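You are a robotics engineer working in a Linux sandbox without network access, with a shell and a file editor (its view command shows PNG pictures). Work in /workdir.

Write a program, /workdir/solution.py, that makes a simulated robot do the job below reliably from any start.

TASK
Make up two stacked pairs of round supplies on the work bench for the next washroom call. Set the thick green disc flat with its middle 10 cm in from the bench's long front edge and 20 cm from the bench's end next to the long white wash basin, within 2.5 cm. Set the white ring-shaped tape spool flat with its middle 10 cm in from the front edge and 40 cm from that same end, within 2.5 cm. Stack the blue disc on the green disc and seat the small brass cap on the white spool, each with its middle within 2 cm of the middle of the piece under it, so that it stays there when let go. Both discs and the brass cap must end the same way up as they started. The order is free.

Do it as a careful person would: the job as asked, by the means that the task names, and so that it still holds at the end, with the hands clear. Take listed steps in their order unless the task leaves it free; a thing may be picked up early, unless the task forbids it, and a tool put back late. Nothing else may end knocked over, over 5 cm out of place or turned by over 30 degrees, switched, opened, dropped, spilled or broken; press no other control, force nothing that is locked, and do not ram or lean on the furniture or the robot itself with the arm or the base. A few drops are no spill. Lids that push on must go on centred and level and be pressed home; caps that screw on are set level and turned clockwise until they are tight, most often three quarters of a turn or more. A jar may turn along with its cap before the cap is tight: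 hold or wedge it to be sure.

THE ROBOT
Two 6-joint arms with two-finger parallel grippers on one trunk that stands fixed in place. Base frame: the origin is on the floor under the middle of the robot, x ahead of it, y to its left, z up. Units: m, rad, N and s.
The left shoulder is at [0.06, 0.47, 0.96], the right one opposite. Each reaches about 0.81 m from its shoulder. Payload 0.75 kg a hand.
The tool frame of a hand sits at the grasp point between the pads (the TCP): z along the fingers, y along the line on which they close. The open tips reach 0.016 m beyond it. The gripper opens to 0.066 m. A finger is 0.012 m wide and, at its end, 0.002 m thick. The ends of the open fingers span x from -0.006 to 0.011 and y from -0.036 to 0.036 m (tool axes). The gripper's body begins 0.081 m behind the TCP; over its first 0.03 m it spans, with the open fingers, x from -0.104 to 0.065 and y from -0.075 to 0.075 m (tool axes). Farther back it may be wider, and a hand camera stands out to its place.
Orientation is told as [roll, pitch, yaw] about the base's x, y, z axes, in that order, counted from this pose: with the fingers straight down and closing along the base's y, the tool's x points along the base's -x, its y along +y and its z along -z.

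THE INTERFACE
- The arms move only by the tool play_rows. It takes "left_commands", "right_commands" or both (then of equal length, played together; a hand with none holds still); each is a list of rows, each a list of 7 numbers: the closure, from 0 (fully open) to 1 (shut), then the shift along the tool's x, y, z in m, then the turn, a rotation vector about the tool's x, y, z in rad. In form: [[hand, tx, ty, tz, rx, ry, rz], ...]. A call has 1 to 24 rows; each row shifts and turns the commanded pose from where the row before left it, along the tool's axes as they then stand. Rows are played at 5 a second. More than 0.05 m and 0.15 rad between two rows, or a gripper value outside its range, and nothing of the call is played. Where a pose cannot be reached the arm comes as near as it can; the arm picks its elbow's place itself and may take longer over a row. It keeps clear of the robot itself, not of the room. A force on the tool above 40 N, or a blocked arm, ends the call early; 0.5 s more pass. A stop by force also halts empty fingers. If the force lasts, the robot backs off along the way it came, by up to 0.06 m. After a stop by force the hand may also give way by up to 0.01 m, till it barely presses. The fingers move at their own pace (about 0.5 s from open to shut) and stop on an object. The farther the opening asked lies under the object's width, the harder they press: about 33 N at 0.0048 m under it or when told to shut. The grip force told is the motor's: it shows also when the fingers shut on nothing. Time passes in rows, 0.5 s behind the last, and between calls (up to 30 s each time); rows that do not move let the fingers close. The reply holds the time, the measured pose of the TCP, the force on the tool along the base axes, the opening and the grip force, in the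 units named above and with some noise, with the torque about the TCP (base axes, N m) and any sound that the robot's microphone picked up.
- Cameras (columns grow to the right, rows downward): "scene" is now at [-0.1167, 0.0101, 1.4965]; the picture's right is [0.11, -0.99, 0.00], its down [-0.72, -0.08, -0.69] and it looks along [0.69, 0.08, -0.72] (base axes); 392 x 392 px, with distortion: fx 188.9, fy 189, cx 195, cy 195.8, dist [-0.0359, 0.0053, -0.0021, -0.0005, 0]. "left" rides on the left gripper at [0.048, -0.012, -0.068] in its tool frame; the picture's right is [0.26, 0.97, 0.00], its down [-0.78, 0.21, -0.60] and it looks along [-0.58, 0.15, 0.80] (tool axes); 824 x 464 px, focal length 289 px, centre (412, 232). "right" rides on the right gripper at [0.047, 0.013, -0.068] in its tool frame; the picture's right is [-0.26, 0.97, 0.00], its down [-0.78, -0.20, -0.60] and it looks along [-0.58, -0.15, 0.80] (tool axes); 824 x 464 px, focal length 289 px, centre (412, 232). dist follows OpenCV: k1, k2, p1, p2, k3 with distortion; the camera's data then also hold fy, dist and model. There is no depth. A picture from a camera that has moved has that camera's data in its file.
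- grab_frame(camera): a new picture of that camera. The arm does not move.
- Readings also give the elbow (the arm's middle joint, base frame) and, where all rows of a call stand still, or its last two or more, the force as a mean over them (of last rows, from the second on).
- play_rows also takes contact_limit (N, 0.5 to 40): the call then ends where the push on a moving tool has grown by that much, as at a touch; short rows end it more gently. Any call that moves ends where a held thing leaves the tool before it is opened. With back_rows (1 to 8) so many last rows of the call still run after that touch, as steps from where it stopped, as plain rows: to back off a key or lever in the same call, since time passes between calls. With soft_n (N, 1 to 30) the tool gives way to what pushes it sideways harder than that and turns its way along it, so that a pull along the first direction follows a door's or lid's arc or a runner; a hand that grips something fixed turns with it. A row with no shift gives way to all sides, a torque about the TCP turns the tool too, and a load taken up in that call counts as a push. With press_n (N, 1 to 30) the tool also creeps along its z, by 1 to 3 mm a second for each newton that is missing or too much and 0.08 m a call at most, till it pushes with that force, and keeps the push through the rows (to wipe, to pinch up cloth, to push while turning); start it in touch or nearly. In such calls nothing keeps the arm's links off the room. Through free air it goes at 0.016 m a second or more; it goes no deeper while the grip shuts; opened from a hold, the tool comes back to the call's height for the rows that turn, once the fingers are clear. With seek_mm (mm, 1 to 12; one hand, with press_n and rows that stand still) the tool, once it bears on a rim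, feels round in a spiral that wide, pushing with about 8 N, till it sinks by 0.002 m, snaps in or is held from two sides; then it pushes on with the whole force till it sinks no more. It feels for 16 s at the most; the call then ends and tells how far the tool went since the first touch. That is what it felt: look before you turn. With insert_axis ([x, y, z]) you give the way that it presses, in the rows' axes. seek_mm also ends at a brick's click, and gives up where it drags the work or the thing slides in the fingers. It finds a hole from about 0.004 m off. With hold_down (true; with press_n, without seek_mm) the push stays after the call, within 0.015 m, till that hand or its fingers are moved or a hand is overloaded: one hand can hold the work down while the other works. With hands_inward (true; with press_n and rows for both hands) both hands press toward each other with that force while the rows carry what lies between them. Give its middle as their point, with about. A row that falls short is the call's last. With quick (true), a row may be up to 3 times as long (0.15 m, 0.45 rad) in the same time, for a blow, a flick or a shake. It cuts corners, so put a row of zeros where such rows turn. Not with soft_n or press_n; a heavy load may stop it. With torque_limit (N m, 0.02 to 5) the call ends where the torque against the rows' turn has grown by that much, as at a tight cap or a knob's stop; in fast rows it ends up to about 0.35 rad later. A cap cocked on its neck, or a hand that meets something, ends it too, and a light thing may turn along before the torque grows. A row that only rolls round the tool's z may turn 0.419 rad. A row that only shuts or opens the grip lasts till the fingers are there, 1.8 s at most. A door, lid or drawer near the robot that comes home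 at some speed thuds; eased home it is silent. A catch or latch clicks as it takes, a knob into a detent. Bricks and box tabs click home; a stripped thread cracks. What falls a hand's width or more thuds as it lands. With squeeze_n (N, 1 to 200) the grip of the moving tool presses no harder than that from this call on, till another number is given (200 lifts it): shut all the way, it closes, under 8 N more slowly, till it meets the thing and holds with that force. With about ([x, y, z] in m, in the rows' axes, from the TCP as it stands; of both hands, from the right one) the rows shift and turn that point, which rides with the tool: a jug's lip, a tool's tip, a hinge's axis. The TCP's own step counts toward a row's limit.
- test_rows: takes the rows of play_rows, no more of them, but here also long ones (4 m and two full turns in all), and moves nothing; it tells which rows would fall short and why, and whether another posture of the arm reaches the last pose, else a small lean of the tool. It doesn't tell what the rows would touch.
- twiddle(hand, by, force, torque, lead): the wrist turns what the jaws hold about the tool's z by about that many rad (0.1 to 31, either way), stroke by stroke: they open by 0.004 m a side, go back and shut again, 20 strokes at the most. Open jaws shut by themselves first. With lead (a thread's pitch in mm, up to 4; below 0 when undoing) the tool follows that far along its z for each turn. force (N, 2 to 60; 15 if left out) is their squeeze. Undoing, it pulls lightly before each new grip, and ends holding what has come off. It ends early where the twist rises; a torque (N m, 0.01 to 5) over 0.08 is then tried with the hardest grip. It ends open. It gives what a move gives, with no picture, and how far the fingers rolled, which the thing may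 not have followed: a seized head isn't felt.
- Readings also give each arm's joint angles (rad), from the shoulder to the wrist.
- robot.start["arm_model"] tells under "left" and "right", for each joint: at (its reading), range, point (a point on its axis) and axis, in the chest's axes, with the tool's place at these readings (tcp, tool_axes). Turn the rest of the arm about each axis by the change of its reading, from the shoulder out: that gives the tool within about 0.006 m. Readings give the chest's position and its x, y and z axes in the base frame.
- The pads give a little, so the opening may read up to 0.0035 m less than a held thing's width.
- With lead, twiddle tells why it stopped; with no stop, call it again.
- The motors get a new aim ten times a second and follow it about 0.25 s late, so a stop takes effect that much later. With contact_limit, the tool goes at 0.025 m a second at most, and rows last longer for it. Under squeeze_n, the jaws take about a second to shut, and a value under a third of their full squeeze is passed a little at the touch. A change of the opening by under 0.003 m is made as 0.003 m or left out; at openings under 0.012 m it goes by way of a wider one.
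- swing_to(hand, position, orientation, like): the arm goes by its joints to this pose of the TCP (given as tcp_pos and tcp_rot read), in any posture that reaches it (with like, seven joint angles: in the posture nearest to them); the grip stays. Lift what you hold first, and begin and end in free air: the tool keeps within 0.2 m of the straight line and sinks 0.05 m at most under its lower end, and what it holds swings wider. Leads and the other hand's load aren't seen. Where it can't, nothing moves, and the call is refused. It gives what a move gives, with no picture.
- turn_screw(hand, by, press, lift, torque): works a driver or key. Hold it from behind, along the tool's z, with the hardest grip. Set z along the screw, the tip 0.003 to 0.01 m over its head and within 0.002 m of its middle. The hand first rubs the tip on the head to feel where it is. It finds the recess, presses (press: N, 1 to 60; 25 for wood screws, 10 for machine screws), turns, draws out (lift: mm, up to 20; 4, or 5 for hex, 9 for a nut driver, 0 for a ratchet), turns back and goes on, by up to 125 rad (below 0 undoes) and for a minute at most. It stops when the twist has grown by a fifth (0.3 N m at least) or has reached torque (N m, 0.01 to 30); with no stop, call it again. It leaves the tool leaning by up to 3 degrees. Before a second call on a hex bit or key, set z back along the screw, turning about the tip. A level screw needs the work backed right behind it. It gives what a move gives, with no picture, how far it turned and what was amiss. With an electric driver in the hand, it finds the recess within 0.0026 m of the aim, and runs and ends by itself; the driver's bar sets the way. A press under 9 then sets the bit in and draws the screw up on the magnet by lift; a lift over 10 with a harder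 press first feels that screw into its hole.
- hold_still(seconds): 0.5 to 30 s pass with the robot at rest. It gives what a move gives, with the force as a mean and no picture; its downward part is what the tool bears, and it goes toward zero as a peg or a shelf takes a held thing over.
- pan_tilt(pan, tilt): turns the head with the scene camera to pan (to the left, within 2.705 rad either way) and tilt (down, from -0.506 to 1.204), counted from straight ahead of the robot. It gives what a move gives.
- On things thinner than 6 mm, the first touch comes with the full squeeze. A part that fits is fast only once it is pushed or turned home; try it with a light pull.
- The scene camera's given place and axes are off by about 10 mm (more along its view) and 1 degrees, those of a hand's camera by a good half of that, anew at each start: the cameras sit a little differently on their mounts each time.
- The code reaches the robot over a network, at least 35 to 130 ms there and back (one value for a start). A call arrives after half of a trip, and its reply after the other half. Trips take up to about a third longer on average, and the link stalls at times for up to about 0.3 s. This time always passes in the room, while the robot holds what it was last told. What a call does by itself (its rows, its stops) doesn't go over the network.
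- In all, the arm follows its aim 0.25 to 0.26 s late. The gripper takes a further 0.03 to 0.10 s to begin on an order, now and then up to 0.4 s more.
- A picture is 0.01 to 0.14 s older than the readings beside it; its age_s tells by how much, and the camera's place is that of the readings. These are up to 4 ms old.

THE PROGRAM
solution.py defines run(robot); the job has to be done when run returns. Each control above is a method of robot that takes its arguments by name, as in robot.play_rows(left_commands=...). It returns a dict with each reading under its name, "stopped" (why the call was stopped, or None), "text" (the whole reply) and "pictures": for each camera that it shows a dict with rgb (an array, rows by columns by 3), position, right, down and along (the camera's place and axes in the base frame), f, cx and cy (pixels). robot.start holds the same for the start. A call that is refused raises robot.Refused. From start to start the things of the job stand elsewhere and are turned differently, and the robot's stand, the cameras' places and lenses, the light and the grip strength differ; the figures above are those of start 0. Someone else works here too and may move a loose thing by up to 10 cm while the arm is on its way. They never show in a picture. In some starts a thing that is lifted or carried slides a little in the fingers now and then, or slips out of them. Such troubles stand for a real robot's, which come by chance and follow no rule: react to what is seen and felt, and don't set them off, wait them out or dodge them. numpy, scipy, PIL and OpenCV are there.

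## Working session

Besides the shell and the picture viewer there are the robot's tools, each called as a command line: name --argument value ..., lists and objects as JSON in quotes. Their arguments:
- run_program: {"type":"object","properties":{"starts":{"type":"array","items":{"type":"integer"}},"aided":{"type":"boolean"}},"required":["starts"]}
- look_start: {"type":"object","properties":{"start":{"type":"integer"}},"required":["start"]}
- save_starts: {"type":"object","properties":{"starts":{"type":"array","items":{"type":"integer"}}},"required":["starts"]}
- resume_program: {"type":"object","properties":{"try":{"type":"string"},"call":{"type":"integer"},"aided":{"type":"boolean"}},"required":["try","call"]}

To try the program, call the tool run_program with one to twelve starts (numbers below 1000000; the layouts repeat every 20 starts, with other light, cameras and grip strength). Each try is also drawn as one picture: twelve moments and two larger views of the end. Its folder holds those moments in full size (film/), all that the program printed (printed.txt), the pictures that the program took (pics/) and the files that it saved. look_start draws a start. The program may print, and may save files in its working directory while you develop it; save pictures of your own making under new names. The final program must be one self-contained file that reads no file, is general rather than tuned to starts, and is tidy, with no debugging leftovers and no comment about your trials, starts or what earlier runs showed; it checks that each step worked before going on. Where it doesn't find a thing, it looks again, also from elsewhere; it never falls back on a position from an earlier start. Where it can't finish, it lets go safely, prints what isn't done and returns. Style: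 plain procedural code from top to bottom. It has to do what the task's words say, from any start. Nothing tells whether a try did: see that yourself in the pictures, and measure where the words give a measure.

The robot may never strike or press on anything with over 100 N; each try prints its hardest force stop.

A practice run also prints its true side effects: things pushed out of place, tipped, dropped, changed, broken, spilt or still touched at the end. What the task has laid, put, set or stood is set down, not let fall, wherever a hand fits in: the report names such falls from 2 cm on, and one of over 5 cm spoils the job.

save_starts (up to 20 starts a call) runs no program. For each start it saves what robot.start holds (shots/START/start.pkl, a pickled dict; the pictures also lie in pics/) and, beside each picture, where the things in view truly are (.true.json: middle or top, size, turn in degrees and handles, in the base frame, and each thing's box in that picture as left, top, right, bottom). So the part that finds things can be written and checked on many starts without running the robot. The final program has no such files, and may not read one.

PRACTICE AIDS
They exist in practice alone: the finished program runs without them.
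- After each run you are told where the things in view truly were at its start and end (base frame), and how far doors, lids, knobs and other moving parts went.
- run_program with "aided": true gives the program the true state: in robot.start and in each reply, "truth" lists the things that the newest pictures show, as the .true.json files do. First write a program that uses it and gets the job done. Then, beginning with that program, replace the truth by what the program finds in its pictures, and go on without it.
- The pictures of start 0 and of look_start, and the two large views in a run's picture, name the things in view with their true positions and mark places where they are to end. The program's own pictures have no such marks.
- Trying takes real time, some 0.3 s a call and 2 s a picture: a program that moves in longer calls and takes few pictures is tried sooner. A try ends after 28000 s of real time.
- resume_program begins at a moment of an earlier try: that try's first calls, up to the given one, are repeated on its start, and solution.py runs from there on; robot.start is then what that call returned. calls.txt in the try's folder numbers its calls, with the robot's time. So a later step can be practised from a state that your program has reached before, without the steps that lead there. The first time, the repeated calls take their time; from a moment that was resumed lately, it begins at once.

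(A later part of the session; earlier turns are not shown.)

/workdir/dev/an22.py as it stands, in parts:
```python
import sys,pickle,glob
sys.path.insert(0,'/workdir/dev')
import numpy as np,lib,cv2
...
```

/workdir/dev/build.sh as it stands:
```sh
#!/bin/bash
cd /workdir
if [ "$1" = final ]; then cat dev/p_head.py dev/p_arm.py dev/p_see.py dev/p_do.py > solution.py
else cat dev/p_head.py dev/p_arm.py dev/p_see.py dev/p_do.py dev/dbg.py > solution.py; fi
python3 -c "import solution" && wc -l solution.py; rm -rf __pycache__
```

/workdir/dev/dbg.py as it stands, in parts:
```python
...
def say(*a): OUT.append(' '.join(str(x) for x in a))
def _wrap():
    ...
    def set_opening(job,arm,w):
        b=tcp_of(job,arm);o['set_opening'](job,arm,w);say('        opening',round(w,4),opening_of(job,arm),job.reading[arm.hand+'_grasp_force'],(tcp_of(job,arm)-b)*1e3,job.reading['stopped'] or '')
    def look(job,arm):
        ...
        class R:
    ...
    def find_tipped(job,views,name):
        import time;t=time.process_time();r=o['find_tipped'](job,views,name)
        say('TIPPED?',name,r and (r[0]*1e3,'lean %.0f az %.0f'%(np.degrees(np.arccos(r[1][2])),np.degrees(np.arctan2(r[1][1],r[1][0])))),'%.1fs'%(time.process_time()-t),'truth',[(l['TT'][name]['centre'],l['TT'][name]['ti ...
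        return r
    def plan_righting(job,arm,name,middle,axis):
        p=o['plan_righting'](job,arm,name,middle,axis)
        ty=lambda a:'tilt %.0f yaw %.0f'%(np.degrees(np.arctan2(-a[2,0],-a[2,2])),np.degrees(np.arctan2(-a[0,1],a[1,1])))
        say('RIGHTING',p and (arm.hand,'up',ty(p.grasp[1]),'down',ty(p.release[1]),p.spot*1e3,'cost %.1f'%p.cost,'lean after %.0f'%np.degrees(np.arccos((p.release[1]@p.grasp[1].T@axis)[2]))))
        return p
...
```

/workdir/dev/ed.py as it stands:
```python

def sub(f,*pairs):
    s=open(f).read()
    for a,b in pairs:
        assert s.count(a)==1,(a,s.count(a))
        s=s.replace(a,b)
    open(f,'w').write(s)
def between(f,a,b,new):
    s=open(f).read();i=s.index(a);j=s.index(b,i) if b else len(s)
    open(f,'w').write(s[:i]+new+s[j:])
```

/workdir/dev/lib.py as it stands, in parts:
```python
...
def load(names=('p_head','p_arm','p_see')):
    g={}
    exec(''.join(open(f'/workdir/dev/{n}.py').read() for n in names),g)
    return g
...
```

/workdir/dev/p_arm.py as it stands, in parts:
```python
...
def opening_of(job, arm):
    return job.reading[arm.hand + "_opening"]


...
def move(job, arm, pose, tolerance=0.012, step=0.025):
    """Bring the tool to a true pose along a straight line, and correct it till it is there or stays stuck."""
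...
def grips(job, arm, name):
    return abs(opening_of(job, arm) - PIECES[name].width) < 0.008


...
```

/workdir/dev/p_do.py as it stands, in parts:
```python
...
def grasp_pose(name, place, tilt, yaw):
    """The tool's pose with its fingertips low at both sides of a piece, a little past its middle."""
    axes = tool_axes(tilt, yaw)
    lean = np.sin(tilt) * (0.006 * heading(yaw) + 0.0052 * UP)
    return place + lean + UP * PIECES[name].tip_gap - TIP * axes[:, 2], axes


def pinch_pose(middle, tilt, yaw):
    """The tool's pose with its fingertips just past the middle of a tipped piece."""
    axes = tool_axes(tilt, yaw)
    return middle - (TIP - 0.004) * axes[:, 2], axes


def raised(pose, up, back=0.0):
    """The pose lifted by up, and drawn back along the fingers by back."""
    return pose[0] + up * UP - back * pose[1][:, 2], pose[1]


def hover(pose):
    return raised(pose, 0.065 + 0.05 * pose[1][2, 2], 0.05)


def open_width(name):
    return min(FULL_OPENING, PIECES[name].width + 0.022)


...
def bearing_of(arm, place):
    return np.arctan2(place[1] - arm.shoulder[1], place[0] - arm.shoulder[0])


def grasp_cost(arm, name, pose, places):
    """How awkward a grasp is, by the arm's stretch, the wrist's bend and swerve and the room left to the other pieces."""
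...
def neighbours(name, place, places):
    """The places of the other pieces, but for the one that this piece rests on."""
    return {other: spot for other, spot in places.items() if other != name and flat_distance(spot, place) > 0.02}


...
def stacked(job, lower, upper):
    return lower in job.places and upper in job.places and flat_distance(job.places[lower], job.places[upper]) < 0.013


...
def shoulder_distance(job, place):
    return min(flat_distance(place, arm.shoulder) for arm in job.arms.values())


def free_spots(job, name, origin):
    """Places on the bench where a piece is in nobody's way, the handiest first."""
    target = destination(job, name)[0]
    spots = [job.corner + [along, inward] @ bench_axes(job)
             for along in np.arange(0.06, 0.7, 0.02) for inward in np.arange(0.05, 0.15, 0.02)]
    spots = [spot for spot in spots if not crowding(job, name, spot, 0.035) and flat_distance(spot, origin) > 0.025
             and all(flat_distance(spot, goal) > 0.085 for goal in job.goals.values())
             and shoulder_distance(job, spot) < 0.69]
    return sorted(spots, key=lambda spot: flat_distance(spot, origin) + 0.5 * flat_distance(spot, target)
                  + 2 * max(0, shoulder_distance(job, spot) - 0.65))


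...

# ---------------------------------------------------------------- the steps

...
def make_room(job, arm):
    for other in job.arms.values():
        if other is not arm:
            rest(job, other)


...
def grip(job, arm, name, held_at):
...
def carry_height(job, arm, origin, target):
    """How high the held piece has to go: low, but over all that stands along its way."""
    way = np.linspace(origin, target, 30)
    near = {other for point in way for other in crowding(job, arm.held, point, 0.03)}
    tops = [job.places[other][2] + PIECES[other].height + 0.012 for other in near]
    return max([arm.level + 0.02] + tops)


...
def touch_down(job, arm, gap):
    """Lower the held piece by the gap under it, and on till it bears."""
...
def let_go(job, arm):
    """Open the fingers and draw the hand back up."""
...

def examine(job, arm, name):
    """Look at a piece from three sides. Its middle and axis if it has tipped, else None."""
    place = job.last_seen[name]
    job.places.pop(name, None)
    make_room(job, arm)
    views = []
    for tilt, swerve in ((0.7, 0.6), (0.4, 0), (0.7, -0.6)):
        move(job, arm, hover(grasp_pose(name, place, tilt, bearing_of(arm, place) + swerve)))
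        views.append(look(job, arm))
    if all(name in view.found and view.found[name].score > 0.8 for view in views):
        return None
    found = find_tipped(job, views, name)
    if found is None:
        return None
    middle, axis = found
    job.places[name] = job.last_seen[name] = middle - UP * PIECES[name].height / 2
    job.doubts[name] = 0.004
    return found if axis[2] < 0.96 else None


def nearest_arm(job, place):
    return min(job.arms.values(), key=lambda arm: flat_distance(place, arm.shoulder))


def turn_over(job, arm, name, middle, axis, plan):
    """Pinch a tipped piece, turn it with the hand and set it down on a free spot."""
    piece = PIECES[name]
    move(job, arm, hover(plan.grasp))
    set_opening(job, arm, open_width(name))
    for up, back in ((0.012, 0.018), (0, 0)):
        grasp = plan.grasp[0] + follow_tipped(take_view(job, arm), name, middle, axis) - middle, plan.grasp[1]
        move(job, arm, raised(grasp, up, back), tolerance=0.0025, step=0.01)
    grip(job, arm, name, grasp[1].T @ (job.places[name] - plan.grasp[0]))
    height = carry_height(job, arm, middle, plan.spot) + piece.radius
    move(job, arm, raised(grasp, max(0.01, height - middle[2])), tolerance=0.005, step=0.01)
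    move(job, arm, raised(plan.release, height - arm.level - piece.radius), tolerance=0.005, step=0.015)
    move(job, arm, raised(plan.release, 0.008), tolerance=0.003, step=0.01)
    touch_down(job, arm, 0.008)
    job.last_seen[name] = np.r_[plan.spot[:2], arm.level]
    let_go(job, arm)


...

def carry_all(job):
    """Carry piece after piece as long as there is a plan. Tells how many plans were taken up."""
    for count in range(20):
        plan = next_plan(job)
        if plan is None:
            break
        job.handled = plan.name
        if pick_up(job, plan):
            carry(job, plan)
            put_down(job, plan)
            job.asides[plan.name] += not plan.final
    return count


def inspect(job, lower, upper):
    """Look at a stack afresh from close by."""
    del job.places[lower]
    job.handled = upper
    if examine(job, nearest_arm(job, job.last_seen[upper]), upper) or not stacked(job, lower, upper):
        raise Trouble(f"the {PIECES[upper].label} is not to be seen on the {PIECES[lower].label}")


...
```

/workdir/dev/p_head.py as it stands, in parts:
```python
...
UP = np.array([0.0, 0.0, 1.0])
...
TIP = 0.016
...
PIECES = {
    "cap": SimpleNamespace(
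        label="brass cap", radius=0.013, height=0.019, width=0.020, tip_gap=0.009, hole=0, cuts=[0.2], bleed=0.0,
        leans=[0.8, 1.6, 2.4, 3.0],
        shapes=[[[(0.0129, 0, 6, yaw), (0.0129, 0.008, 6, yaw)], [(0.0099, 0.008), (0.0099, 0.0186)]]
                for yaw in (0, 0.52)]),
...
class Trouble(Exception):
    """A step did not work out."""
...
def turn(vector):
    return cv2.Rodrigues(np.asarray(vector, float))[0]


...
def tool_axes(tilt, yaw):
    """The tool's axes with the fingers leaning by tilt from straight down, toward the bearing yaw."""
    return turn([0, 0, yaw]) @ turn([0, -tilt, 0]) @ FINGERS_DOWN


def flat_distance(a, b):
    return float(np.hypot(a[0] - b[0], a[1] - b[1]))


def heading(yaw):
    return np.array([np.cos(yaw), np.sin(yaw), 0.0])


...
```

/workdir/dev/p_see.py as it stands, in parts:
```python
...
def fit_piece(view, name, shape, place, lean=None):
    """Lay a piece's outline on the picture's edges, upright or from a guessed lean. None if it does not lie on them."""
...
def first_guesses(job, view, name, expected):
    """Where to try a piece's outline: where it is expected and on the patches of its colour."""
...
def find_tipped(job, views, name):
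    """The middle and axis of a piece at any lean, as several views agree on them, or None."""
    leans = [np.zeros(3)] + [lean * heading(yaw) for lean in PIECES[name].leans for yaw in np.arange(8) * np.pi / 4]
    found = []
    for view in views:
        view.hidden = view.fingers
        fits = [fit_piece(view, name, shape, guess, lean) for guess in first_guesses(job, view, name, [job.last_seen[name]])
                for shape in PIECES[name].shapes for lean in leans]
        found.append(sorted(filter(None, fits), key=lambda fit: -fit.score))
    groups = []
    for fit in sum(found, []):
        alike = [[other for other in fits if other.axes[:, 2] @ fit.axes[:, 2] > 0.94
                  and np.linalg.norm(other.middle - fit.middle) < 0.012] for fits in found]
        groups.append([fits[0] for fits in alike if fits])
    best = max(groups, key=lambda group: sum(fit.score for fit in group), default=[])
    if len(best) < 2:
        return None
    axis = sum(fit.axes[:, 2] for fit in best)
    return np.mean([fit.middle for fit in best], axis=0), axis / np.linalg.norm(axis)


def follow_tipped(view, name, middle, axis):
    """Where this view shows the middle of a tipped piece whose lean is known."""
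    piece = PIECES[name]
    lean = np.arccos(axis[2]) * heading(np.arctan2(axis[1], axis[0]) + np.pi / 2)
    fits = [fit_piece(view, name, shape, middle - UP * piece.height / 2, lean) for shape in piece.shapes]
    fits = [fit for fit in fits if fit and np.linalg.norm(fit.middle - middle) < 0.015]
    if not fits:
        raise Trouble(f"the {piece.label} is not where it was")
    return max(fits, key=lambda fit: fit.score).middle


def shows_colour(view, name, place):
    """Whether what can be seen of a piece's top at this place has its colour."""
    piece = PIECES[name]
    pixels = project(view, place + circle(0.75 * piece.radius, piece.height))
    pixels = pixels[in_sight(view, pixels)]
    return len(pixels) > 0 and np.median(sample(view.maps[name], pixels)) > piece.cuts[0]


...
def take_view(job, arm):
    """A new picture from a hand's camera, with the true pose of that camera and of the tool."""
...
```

View /tmp/a.png

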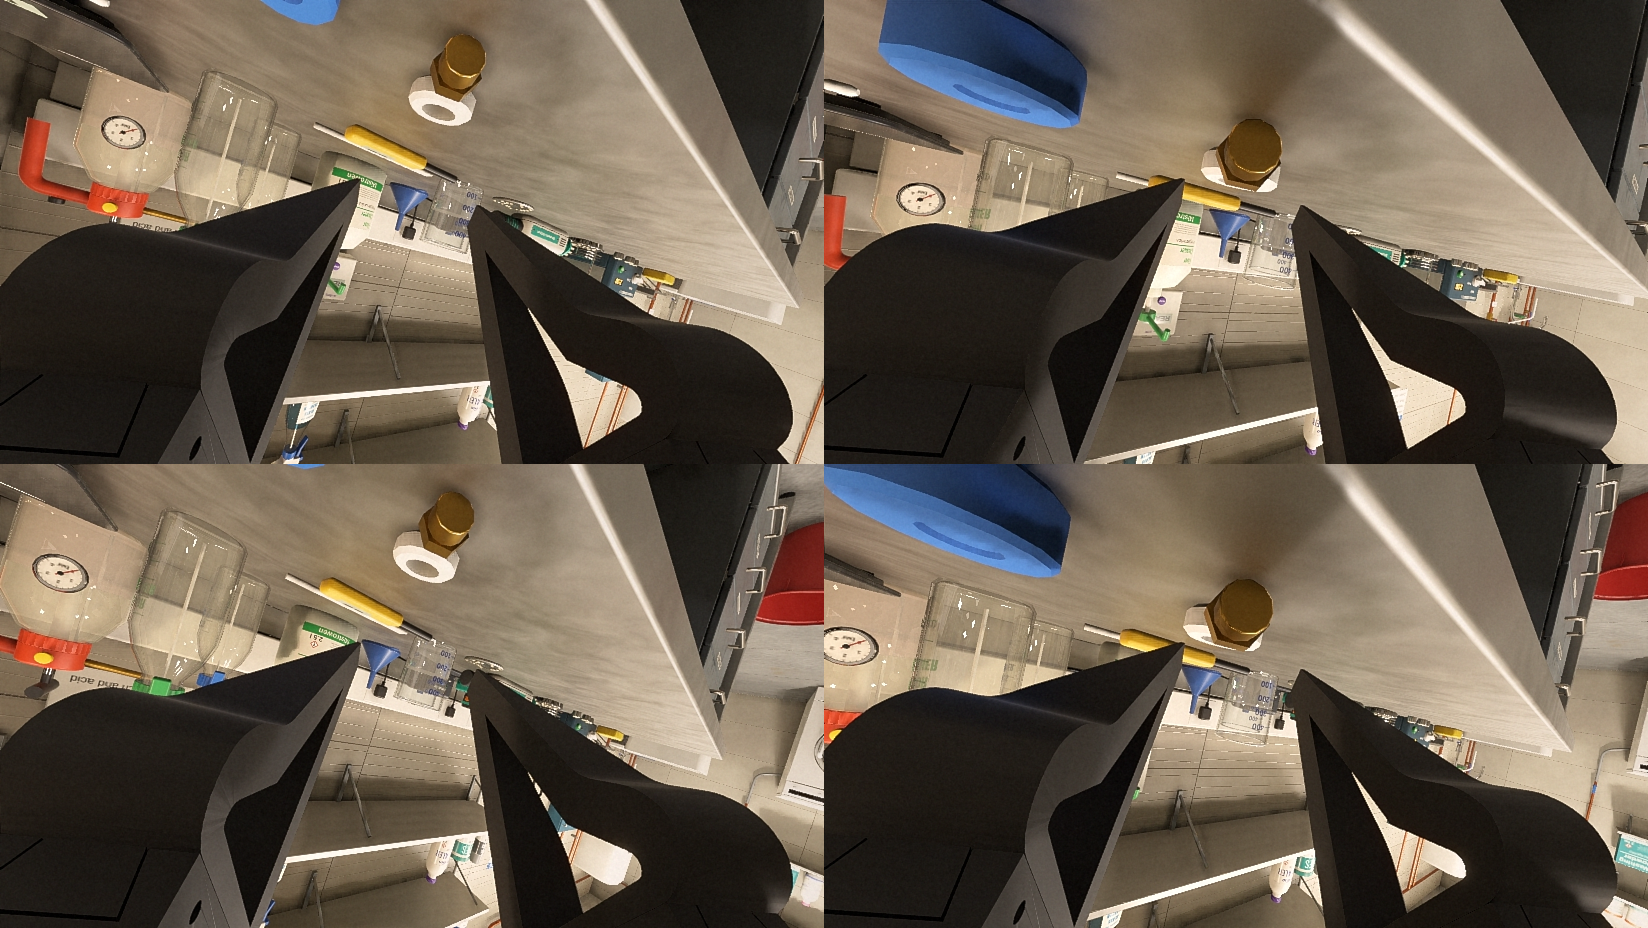

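```bash
cd /workdir; cat > /tmp/e3.py <<'E'
import sys;sys.path.insert(0,'/workdir/dev')
from ed import *
H,A,V,D=('/workdir/dev/p_%s.py'%n for n in('head','arm','see','do'))
between(D,"def plan_righting","# ---------------------------------------------------------------- the steps",'''def turns_left(arm, spot, axis):
    """About how many more turns a piece needs once it is let go here with this axis. Near the shoulder they are widest."""
    if axis[2] > 0.77:
        return 1 - axis[2]
    far = max(0, flat_distance(spot, arm.shoulder) - 0.49) / 0.1
    if axis[2] < -0.53:
        return 2.5 + far
    outward = np.cos(np.arctan2(axis[1], axis[0]) - bearing_of(arm, spot))
    return 1.2 + far + 0.2 * (1 - outward) + 0.5 * (outward < -0.55) + abs(axis[2]) / 4


def plan_righting(job, arm, name, axis):
    """The grasp and the release that leave a tipped piece upright, or else lying handier for that; or None."""
    piece, place, tilts = PIECES[name], job.places[name], np.radians(np.arange(-15, 56, 10))
    others = neighbours(name, place, job.places)
    grasps = [(grasp_cost(arm, name, pose, others) + 6 * (1 - axis[2] ** 2) * np.sin(2 * skew) ** 2, pose)
              for skew in np.radians(np.arange(0, 360, 15)) for tilt in tilts
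              for pose in [pinch_pose(name, place, tilt, np.arctan2(axis[1], axis[0]) + skew)]]
    spots = [np.r_[spot[:2], arm.level] for spot in free_spots(job, name, place)]
    spots = spots[:18:3] + sorted(spots, key=lambda spot: flat_distance(spot, arm.shoulder))[:4]
    releases = [(grasp_cost(arm, name, pose, others) + 5 * flat_distance(spot, place), pose, spot)
                for spot in spots for tilt in tilts for swerve in np.linspace(-1, 1, 5)
                for pose in [pinch_pose(name, spot, tilt, bearing_of(arm, spot) + swerve)]]
    plans = []
    for (cost_up, grasp), (cost_down, release, spot) in product(grasps, releases):
        if cost_up + cost_down < np.inf:
            turned = release[1] @ grasp[1].T @ axis
            higher = piece.radius * np.hypot(*turned[:2]) + piece.height / 2 * (abs(turned[2]) - 1)
            plans.append(SimpleNamespace(cost=cost_up + cost_down + 10 * turns_left(arm, spot, turned),
                                         grasp=grasp, release=raised(release, higher), spot=spot))
    return min(plans, key=lambda plan: plan.cost, default=None)


''')
between(D,"def pinch_pose","def raised",'''def pinch_pose(name, place, tilt, yaw):
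    """The tool's pose with its fingertips just past the middle of a tipped piece."""
    axes = tool_axes(tilt, yaw)
    return place + UP * PIECES[name].height / 2 - (TIP - 0.004) * axes[:, 2], axes


''')
sub(D,("for along in np.arange(0.06, 0.7, 0.02) for inward in np.arange(0.05, 0.15, 0.02)]","for along in np.arange(0.06, 0.8, 0.02) for inward in np.arange(0.045, 0.15, 0.02)]"),
("             and shoulder_distance(job, spot) < 0.69]","             and abs(spot[1]) < 0.43 and shoulder_distance(job, spot) < 0.69]"))
between(D,"def examine","def nearest_arm",'''def examine(job, arm, name):
    """Look at a piece from three sides. Its axis if it has tipped, else None."""
    place = job.last_seen[name]
    job.places.pop(name, None)
    make_room(job, arm)
    views = []
    for tilt, swerve in ((0.7, 0.6), (0.4, 0), (0.7, -0.6)):
        move(job, arm, hover(grasp_pose(name, place, tilt, bearing_of(arm, place) + swerve)))
        views.append(look(job, arm))
    if all(name in view.found and view.found[name].score > 0.8 for view in views):
        return None
    fits = find_tipped(job, views, name)
    if len(fits) < 2:
        return None
    job.places[name] = job.last_seen[name] = np.mean([fit.middle for fit in fits], axis=0) - UP * PIECES[name].height / 2
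    job.doubts[name] = 0.004
    axis = sum(fit.axes[:, 2] for fit in fits)
    axis /= np.linalg.norm(axis)
    return axis if axis[2] < 0.96 else None


''')
between(D,"def turn_over","def carry_all",'''def turn_over(job, arm, name, axis, plan):
    """Pinch a tipped piece, turn it with the hand and set it down on a free spot."""
    place, (position, axes) = job.places[name], plan.grasp
    move(job, arm, hover(plan.grasp))
    set_opening(job, arm, open_width(name))
    for up, back in ((0.012, 0.018), (0, 0)):
        follow_tipped(job, take_view(job, arm), name, axis)
        grasp = position + job.places[name] - place, axes
        move(job, arm, raised(grasp, up, back), tolerance=0.0025, step=0.01)
    grip(job, arm, name, axes.T @ (place - position))
    height = carry_height(job, arm, place, plan.spot) + 0.003
    move(job, arm, raised(grasp, max(0.01, height - place[2])), tolerance=0.005, step=0.01)
    move(job, arm, raised(plan.release, height - arm.level), tolerance=0.005, step=0.015)
    move(job, arm, raised(plan.release, 0.008), tolerance=0.003, step=0.01)
    touch_down(job, arm, 0.008)
    job.last_seen[name] = plan.spot
    let_go(job, arm)


def set_upright(job, name):
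    """See whether a piece has tipped, and turn it back if so, in as many goes as it takes."""
    job.handled = name
    for _ in range(5):
        arm = nearest_arm(job, job.last_seen[name])
        axis = examine(job, arm, name)
        if axis is None:
            return
        print(f"Note: the {PIECES[name].label} has tipped.")
        plan = plan_righting(job, arm, name, axis)
        if plan:
            turn_over(job, arm, name, axis, plan)
        elif arm is nearest_arm(job, job.last_seen[name]):
            break
    raise Trouble(f"the {PIECES[name].label} is not upright")


''')
sub(D,("    if examine(job, nearest_arm(job, job.last_seen[upper]), upper) or not stacked(job, lower, upper):",
"    if examine(job, nearest_arm(job, job.last_seen[upper]), upper) is not None or not stacked(job, lower, upper):"))
sub(V,('"""The middle and axis of a piece at any lean, as several views agree on them, or None."""','"""The best fits for a piece at any lean that agree with each other, one from each view at most."""'),
('''    best = max(groups, key=lambda group: sum(fit.score for fit in group), default=[])
    if len(best) < 2:
        return None
    axis = sum(fit.axes[:, 2] for fit in best)
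    return np.mean([fit.middle for fit in best], axis=0), axis / np.linalg.norm(axis)
''','''    return max(groups, key=lambda group: sum(fit.score for fit in group), default=[])
'''))
between(V,"def follow_tipped","def shows_colour",'''def follow_tipped(job, view, name, axis):
    """Correct the place of a tipped piece with a known axis by this view, if it shows there."""
    place, half = job.places[name], UP * PIECES[name].height / 2
    lean = np.arccos(axis[2]) * heading(np.arctan2(axis[1], axis[0]) + np.pi / 2)
    fits = [fit_piece(view, name, shape, guess, lean)
            for guess in first_guesses(job, view, name, [place]) for shape in PIECES[name].shapes]
    fits = [fit for fit in fits if fit and np.linalg.norm(fit.middle - half - place) < 0.015]
    if fits:
        job.places[name] = max(fits, key=lambda fit: fit.score).middle - half


''')
sub(A,("    return abs(opening_of(job, arm) - PIECES[name].width) < 0.008","    return -0.008 < opening_of(job, arm) - PIECES[name].width < 0.011"))
B='/workdir/dev/dbg.py'
sub(B,("say('TIPPED?',name,r and (r[0]*1e3,'lean %.0f az %.0f'%(np.degrees(np.arccos(r[1][2])),np.degrees(np.arctan2(r[1][1],r[1][0]))))",
"say('TIPPED?',name,r and r[0].middle*1e3,['%.0f/%.0f %.2f'%(np.degrees(np.arccos(f.axes[2,2])),np.degrees(np.arctan2(f.axes[1,2],f.axes[0,2])),f.score) for f in r]"),
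("def plan_righting(job,arm,name,middle,axis):","def plan_righting(job,arm,name,axis):"),("o['plan_righting'](job,arm,name,middle,axis)","o['plan_righting'](job,arm,name,axis)"),
("np.degrees(np.arctan2(-a[2,0],-a[2,2]))","np.degrees(np.arctan2(-a[2,0],-a[2,2]))"))
E
python3 /tmp/e3.py; dev/build.sh; cat > dev/an23.py <<'E'
# kinematic trial of the righting planner
import sys,pickle,time
sys.path.insert(0,'/workdir/dev')
import numpy as np,lib
from types import SimpleNamespace
from multiprocessing import Pool
G=lib.load(('p_head','p_arm','p_see','p_do'));S=SimpleNamespace(**G)
arms={}
for L in pickle.load(open('runs/018_start16/log.pkl','rb')):
    arm=pickle.loads(L['pre'])[0];arms[arm.hand]=arm
def trial(seed):
    g=np.random.default_rng(seed);end=g.choice([-.26,-.31,-.36])
    for a in arms.values(): a.level=.86;a.twist=S.turn(g.normal(0,.03,3))
    corner=np.array([.5+g.normal(.003,.003),end,.86])
    goals={'green':corner+[.1,.2,0],'spool':corner+[.1,.4,0]}
    places=dict(goals);places['blue']=goals['green']+[0,0,.022] if g.uniform()<.6 else np.array([.555,end+.285,.86])
    while 1:
        p=goals['spool']+g.uniform(.036,.1)*S.heading(g.uniform(0,6.28))
        if all(S.flat_distance(p,q)>.036 for q in places.values()): break
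    places['cap']=p;lean=np.radians(96 if g.uniform()<.75 else 179);az=g.uniform(0,6.28)
    job=SimpleNamespace(arms=arms,places=places,corner=corner,along=np.array([0,1.,0]),goals=goals,set_down=set(),last_seen={})
    out=['%d %s'%(seed,np.round(p[:2]*1e3))]
    for k in range(7):
        axis=S.heading(az)*np.sin(lean)+S.UP*np.cos(lean);arm=S.nearest_arm(job,places['cap'])
        t=time.time();pl=S.plan_righting(job,arm,'cap',axis)
        if pl is None: return 99,out+['none d=%.2f'%S.flat_distance(places['cap'],arm.shoulder)]
        a=pl.release[1]@pl.grasp[1].T@axis;l=np.degrees(np.arccos(a[2]));tl=lambda m:np.degrees(np.arctan2(-m[2,0],-m[2,2]))
        out.append('%s %.0f>%.0f t%.0f>%.0f c%.0f %s'%(arm.hand[0],np.degrees(lean),l,tl(pl.grasp[1]),tl(pl.release[1]),pl.cost,np.round(pl.spot[:2]*1e3)))
        if l<45: return k+1,out
        lean=np.radians(96 if l<133 else 179);az=np.arctan2(a[1],a[0])+g.normal(0,.15);places['cap']=pl.spot+[*g.normal(0,.007,2),0]
    return 50,out
if __name__=='__main__':
    with Pool(2) as p: R=p.map(trial,range(int(sys.argv[1])))
    print(np.unique([r[0] for r in R],return_counts=True))
    for n,o in R[:14]+[r for r in R[14:] if r[0]>3]: print(n,' | '.join(o))
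E
time python3 dev/an23.py 100
```

```text
1343 solution.py
(array([ 1,  2, 99]), array([28, 67,  5]))
2 0 [644. -48.] | r 96>96 t45>35 c23 [ 551. -300.] | r 96>36 t-15>45 c6 [ 611. -300.]
2 1 [605.  52.] | l 96>86 t35>25 c35 [550. 410.] | l 96>36 t55>-5 c5 [550. 370.]
1 2 [533.  10.] | l 96>36 t55>-5 c5 [550. 360.]
1 3 [569.  67.] | l 96>36 t45>-15 c5 [547. 420.]
99 4 [661.  -1.] | none d=0.76
1 5 [543. -42.] | r 96>39 t55>-5 c7 [ 546. -300.]
2 6 [698.  95.] | l 179>121 t55>-5 c26 [552. 410.] | l 96>36 t55>-5 c5 [552. 390.]
1 7 [586. 102.] | l 96>36 t55>-5 c5 [552. 360.]
1 8 [609. 107.] | l 96>39 t55>-15 c13 [551. 420.]
2 9 [540.  96.] | l 96>86 t25>35 c15 [549. 410.] | l 96>36 t-5>55 c4 [569. 390.]
1 10 [650. -47.] | r 96>39 t55>-15 c20 [ 551. -300.]
1 11 [551. 196.] | l 96>39 t55>-5 c8 [548. 280.]
2 12 [690.  92.] | l 96>93 t55>-5 c18 [544. 390.] | l 96>26 t-15>55 c6 [564. 410.]
2 13 [581. 136.] | l 179>120 t45>-15 c20 [548. 420.] | l 96>36 t55>-5 c4 [548. 380.]
99 44 [672.  19.] | none d=0.76
99 73 [633.  65.] | none d=0.70
99 90 [631. 116.] | none d=0.67
99 99 [669.   8.] | none d=0.76
real	1m16.184s
user	2m28.661s
sys	0m0.772s
```

```bash
cd /workdir; ls; ls dev; wc -l dev/p_*.py; cat dev/build.sh; cat dev/build_hook.sh
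```

```text
dev
pics
runs
shots
solution.py
start0
an1.py
an10.py
an11.py
an12.py
an13.py
an14.py
an15.py
an16.py
an17.py
an18.py
an19.py
an2.py
an20.py
an21.py
an22.py
an23.py
an3.py
an4.py
an5.py
an6.py
an7.py
an8.py
an9.py
bak1
bak2
build.sh
build_hook.sh
dbg.py
ed.py
evalsee.py
explore1.py
explore2.py
explore3.py
explore4.py
explore5.py
explore6.py
hook_drop.py
kin.py
lib.py
mont.py
p_arm.py
p_do.py
p_head.py
p_see.py
show.py
v0.pkl
v1.pkl
vis0.py
  206 dev/p_arm.py
  547 dev/p_do.py
   99 dev/p_head.py
  432 dev/p_see.py
 1284 total
#!/bin/bash
cd /workdir
if [ "$1" = final ]; then cat dev/p_head.py dev/p_arm.py dev/p_see.py dev/p_do.py > solution.py
else cat dev/p_head.py dev/p_arm.py dev/p_see.py dev/p_do.py dev/dbg.py > solution.py; fi
python3 -c "import solution" && wc -l solution.py; rm -rf __pycache__
#!/bin/bash
cd /workdir
(cat dev/p_head.py dev/p_arm.py dev/p_see.py dev/p_do.py; echo "SEED,NCAP,NBLUE=$1,$2,$3"; cat dev/hook_drop.py dev/dbg.py) > solution.py
python3 -c "import solution" && wc -l solution.py; rm -rf __pycache__
```

```bash
cd /workdir; cat dev/p_head.py dev/p_arm.py
```

```text
"""Stack the blue disc on the green disc and the brass cap on the white spool, at their places on the bench.

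A piece's place is the middle of its underside, in the base frame. Units: m, rad, N, pixels.
"""
from itertools import product
from types import SimpleNamespace

import cv2
import numpy as np
from scipy import ndimage
from scipy.spatial.transform import Rotation

HANDS = ("left", "right")
UP = np.array([0.0, 0.0, 1.0])
FINGERS_DOWN = np.diag([-1.0, 1.0, -1.0])
JOINTS = [0, 1, 3, 4, 5, 6]
SHOULDER, ELBOW = 1, 2
FULL_OPENING = 0.066
TIP = 0.016
SQUEEZE = 20
MOST_STRETCH = 0.996
PLAIN_POSTURE = [0.0, -0.4, 0.0, 1.8, 0.0, 1.35, 0.0]

# The pieces, upper ones first. width: where it is gripped; tip_gap: of the fingertips over its underside;
# shapes: the outlines it may show, each made of convex parts, each of rings (radius, height, corners, yaw);
# cuts: values of its likeness map that set it off from the bench; bleed: how far its colour spreads, in pixels;
# leans: by how much it may be tipped after a fall.
PIECES = {
    "cap": SimpleNamespace(
        label="brass cap", radius=0.013, height=0.019, width=0.020, tip_gap=0.009, hole=0, cuts=[0.2], bleed=0.0,
        leans=[0.8, 1.6, 2.4, 3.0],
        shapes=[[[(0.0129, 0, 6, yaw), (0.0129, 0.008, 6, yaw)], [(0.0099, 0.008), (0.0099, 0.0186)]]
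                for yaw in (0, 0.52)]),
    "blue": SimpleNamespace(
        label="blue disc", radius=0.022, height=0.018, width=0.043, tip_gap=0.005, hole=0, cuts=[0.2], bleed=0.45,
        leans=[0.6],
        shapes=[[[(0.0197, 0), (0.0216, 0.0019), (0.0216, 0.0155), (0.0193, 0.018)]]]),
    "spool": SimpleNamespace(
        label="white spool", radius=0.022, height=0.0145, width=0.043, tip_gap=0.0035, hole=0.0115,
        cuts=[0.65, 0.78, 0.9, 1.02], bleed=0.2, leans=[0.6],
        shapes=[[[(0.0216, 0.0115), (0.0187, 0.0145)]],
                [[(0.0187, 0), (0.0216, 0.003), (0.0216, 0.0115), (0.0187, 0.0145)]]]),
    "green": SimpleNamespace(
        label="green disc", radius=0.026, height=0.022, width=0.051, tip_gap=0.006, hole=0, cuts=[0.13], bleed=0.45,
        leans=[0.6],
        shapes=[[[(0.0237, 0), (0.0255, 0.0018), (0.0255, 0.019), (0.0227, 0.022)]]]),
}

# The stacks: lower piece, upper piece, and how far from the basin's end of the bench they are to stand.
STACKS = (("green", "blue", 0.20), ("spool", "cap", 0.40))
FROM_FRONT = 0.10

# Where the hands look over the bench from, as hand, position and tilt; the first two always, the rest at need.
VIEWPOINTS = (("left", (0.40, 0.24, 1.10), 0.45), ("right", (0.42, -0.22, 1.06), 0.40),
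              ("left", (0.44, 0.10, 1.04), 0.45), ("right", (0.44, -0.32, 1.04), 0.30),
              ("left", (0.44, 0.36, 1.04), 0.45), ("right", (0.44, -0.08, 1.04), 0.45),
              ("left", (0.48, 0.22, 1.06), 0.60), ("right", (0.48, -0.20, 1.06), 0.60))


class Trouble(Exception):
    """A step did not work out."""


# ---------------------------------------------------------------- geometry

def turn(vector):
    return cv2.Rodrigues(np.asarray(vector, float))[0]


def turn_vector(matrix):
    return Rotation.from_matrix(matrix).as_rotvec()


def tool_axes(tilt, yaw):
    """The tool's axes with the fingers leaning by tilt from straight down, toward the bearing yaw."""
    return turn([0, 0, yaw]) @ turn([0, -tilt, 0]) @ FINGERS_DOWN


def flat_distance(a, b):
    return float(np.hypot(a[0] - b[0], a[1] - b[1]))


def heading(yaw):
    return np.array([np.cos(yaw), np.sin(yaw), 0.0])


def circle(radius, height, corners=32, yaw=0.0):
    angles = yaw + np.arange(corners) * 2 * np.pi / corners
    return np.c_[radius * np.cos(angles), radius * np.sin(angles), np.full(corners, height)]


def read_pose(reading, hand):
    axes = Rotation.from_euler("xyz", reading[hand + "_tcp_rot"]).as_matrix() @ FINGERS_DOWN
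    return np.array(reading[hand + "_tcp_pos"]), axes


def camera_axes(picture):
    return Rotation.from_matrix(np.c_[picture["right"], picture["down"], picture["along"]]).as_matrix()


# ---------------------------------------------------------------- the arms

def describe_arm(start, hand):
    """All that is kept about one arm: its chain, its hand camera and what is learnt about both."""
    model = start["arm_model"][hand]
    chest = np.array(start["chest axes"]).T
    points = np.array(model["point"])[JOINTS] @ chest.T + start["chest position"]
    spins = np.array(model["axis"])[JOINTS] @ chest.T
    tcp = chest @ model["tcp"] + start["chest position"]
    position, axes = read_pose(start, hand)
    picture = start["pictures"][hand]
    eye, mount = axes.T @ (np.array(picture["position"]) - position), axes.T @ camera_axes(picture)
    upper, fore = points[2] - points[1], points[4] - points[2]
    bend = np.arccos(upper @ fore / np.linalg.norm(upper) / np.linalg.norm(fore))
    at = np.array(model["at"])[JOINTS]
    return SimpleNamespace(
        hand=hand, points=points, spins=spins / np.linalg.norm(spins, axis=1)[:, None], at=at, tcp=tcp,
        axes=chest @ Rotation.from_matrix(np.array(model["tool_axes"]).T).as_matrix(),
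        shoulder=points[1], reach=np.linalg.norm(upper) + np.linalg.norm(fore),
        hand_length=np.linalg.norm(tcp - points[4]), straight=at[ELBOW] - bend,
        aim=(position, axes), closure=0.0, held=None, held_at=None, level=None, resting=False,
        lag_rising=np.array([-0.003, 0.010, -0.008, -0.002, 0.000, -0.002]),
        lag_falling=np.array([0.003, 0.046, 0.015, 0.002, 0.008, 0.002]),
        given_eye=eye, given_mount=mount, eye=eye, mount=mount, eye_match=0.0, twist=np.eye(3), twist_doubt=0.06)


def forward(arm, joints):
    """The tool's position, axes and Jacobian at these joint angles."""
    rotation, shift = np.eye(3), np.zeros(3)
    spins, points = [], []
    for spin, point, angle in zip(arm.spins, arm.points, joints - arm.at):
        spins.append(rotation @ spin)
        points.append(rotation @ point + shift)
        step = turn(spin * angle)
        shift = shift + rotation @ (point - step @ point)
        rotation = rotation @ step
    position = rotation @ arm.tcp + shift
    spins = np.array(spins)
    return position, rotation @ arm.axes, np.c_[np.cross(spins, position - np.array(points)), spins].T


def inverse(arm, position, axes, joints, still_shoulder=False):
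    """The joint angles near the given ones for this pose; with a still shoulder the tool's pitch gives way."""
    joints = joints.copy()
    for _ in range(30):
        now, now_axes, jacobian = forward(arm, joints)
        error = np.r_[position - now, turn_vector(axes @ now_axes.T)]
        weights = np.r_[np.ones(3), np.full(3, 0.02 if still_shoulder else 0.3)]
        jacobian = jacobian * weights[:, None]
        if still_shoulder:
            jacobian[:, SHOULDER] = 0
        step = np.linalg.solve(jacobian.T @ jacobian + 1e-6 * np.eye(6), jacobian.T @ (error * weights))
        step *= min(1.0, 0.2 / max(np.abs(step).max(), 1e-9))
        joints += step
        joints[ELBOW] = max(joints[ELBOW], arm.straight + 0.05)
        if np.abs(step).max() < 1e-4:
            break
    return joints


def wrist_of(arm, pose):
    """The wrist's place for this pose of the tool, counted from the shoulder."""
    return pose[0] - arm.hand_length * pose[1][:, 2] - arm.shoulder


def wrist_bend(arm, pose):
    """How far the tool points under the line of the forearm. Near zero the wrist flips over."""
    wrist = wrist_of(arm, pose)
    pitch = np.arctan2(wrist[2], np.hypot(*wrist[:2])) - np.arccos(min(1, np.linalg.norm(wrist) / arm.reach))
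    return np.arcsin(pose[1][:, 2] @ (np.sin(pitch) * heading(np.arctan2(wrist[1], wrist[0])) - np.cos(pitch) * UP))


def within_reach(arm, pose):
    """The pose, drawn level toward the shoulder as far as the arm needs to get there."""
    wrist = wrist_of(arm, pose)
    share = np.sqrt((MOST_STRETCH * arm.reach) ** 2 - wrist[2] ** 2) / np.hypot(*wrist[:2])
    return pose[0] - max(0.0, 1 - share) * wrist * [1, 1, 0], pose[1]


def as_read(arm, pose):
    """What the readings tell when the tool truly has this pose."""
    return pose[0], arm.twist.T @ pose[1]


def joints_of(job, arm, pose):
    return inverse(arm, *pose, np.array(job.reading[arm.hand + "_joint angles"])[JOINTS])


def tcp_of(job, arm):
    return read_pose(job.reading, arm.hand)[0]


def opening_of(job, arm):
    return job.reading[arm.hand + "_opening"]


def rows_between(start, end, closure):
    shift, spin = end[0] - start[0], turn_vector(start[1].T @ end[1])
    count = int(max(np.linalg.norm(shift) / 0.045, np.linalg.norm(spin) / 0.14)) + 1
    return [[float(closure), *((start[1] @ turn(spin * i / count)).T @ shift / count).tolist(),
             *(spin / count).tolist()] for i in range(count)]


def play(job, arm, rows, end, **options):
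    """Play rows that lead the commanded pose to end. Tells whether the robot got through them."""
    for first in range(0, len(rows), 24):
        job.reading = job.robot.play_rows(**{arm.hand + "_commands": rows[first:first + 24]}, **options)
        if job.reading["stopped"] or "out of reach" in job.reading["text"]:
            arm.aim = read_pose(job.reading, arm.hand)
            return False
    arm.aim = end
    return True


def still_rows(arm, count):
    return [[float(arm.closure), 0, 0, 0, 0, 0, 0]] * count


def move_once(job, arm, target, step, trim, in_free_air=True):
    """Go straight to a pose as it is read, leading each joint by its friction lag. A trim spares the shoulder."""
    position, axes = read_pose(job.reading, arm.hand)
    joints = first = joints_of(job, arm, (position, axes))
    lag = joints - joints_of(job, arm, arm.aim)
    target = within_reach(arm, target)
    if trim:
        end = forward(arm, inverse(arm, *target, joints, still_shoulder=True))[:2]
        trim = np.linalg.norm(turn_vector(end[1].T @ target[1])) < 0.025
        target = end if trim else target
    way, spin = target[0] - position, turn_vector(axes.T @ target[1])
    count = int(max(np.linalg.norm(way) / step, np.linalg.norm(spin) / (5 * step))) + 1
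    path = []
    for share in np.arange(1, count + 1) / count:
        ahead = inverse(arm, *within_reach(arm, (position + share * way, axes @ turn(spin * share))), joints, trim)
        path += list(np.linspace(joints, ahead, int(abs(ahead - joints)[ELBOW] / (5 * step)) + 2)[1:])
        joints = ahead
    rows, aim, joints = [], arm.aim, first
    for index, ahead in enumerate(path):
        pull = np.clip((ahead - joints) / 0.003, -1, 1)
        lag = lag + np.abs(pull) * (np.where(pull > 0, arm.lag_rising, arm.lag_falling) - lag)
        for wanted in ([joints, ahead] if index == 0 and len(path) > 1 else [ahead]):
            command = wanted - lag
            command[ELBOW] = max(command[ELBOW], arm.straight + 0.08)
            following = forward(arm, command)[:2]
            rows += rows_between(aim, following, arm.closure)
            aim = following
        joints = ahead
    through = play(job, arm, rows + still_rows(arm, 1), aim)
    if in_free_air and through:
        learn_lag(job, arm, first, pull)
    return through


def learn_lag(job, arm, before, pull):
    joints = joints_of(job, arm, read_pose(job.reading, arm.hand))
    lag = joints - joints_of(job, arm, arm.aim)
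    slid = np.abs(joints - before) > 0.004
    rising = np.where(slid, pull > 0.9, lag < arm.lag_rising)
    falling = np.where(slid, pull < -0.9, lag > arm.lag_falling)
    surprise = np.clip(rising * (lag - arm.lag_rising) + falling * (lag - arm.lag_falling), -0.02, 0.02)
    arm.lag_rising = arm.lag_rising + surprise * np.where(rising, 0.6, 0.2)
    arm.lag_falling = np.maximum(arm.lag_falling + surprise * np.where(falling, 0.6, 0.2), arm.lag_rising + 0.002)


def move(job, arm, pose, tolerance=0.012, step=0.025):
    """Bring the tool to a true pose along a straight line, and correct it till it is there or stays stuck."""
    arm.resting = False
    target = within_reach(arm, as_read(arm, pose))
    errors, lags = [np.linalg.norm(tcp_of(job, arm) - target[0])], []
    for _ in range(6):
        lags.append((arm.lag_rising, arm.lag_falling))
        through = move_once(job, arm, target, step, trim=errors[-1] < 0.012)
        check_grip(job, arm)
        errors.append(np.linalg.norm(tcp_of(job, arm) - target[0]))
        if errors[-1] < tolerance or (errors[-1] > 0.03 and through):
            break
        if len(errors) > 3 and np.ptp(errors[-4:]) < 0.001:
            arm.lag_rising, arm.lag_falling = lags[-3]
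            relax(job, arm)
            break
    if errors[-1] > tolerance + 0.008:
        raise Trouble(f"the {arm.hand} hand stays {errors[-1]:.3f} m off its way")


def relax(job, arm):
    """Command the pose at which the arm stays where it is without pushing."""
    joints = joints_of(job, arm, read_pose(job.reading, arm.hand))
    end = forward(arm, joints - (arm.lag_rising + arm.lag_falling) / 2)[:2]
    play(job, arm, rows_between(arm.aim, end, arm.closure), end)


def set_opening(job, arm, opening):
    arm.closure = max(0.0, 1 - opening / FULL_OPENING)
    play(job, arm, still_rows(arm, 4), arm.aim, squeeze_n=SQUEEZE)


def grips(job, arm, name):
    return -0.008 < opening_of(job, arm) - PIECES[name].width < 0.011


def check_grip(job, arm):
    if arm.held and not grips(job, arm, arm.held):
        name, arm.held = arm.held, None
        job.last_seen[name] = np.r_[tcp_of(job, arm)[:2], arm.level]
        job.set_down -= set(crowding(job, name, job.last_seen[name], 0.03))
        raise Trouble(f"the {PIECES[name].label} slipped out of the {arm.hand} hand")
```

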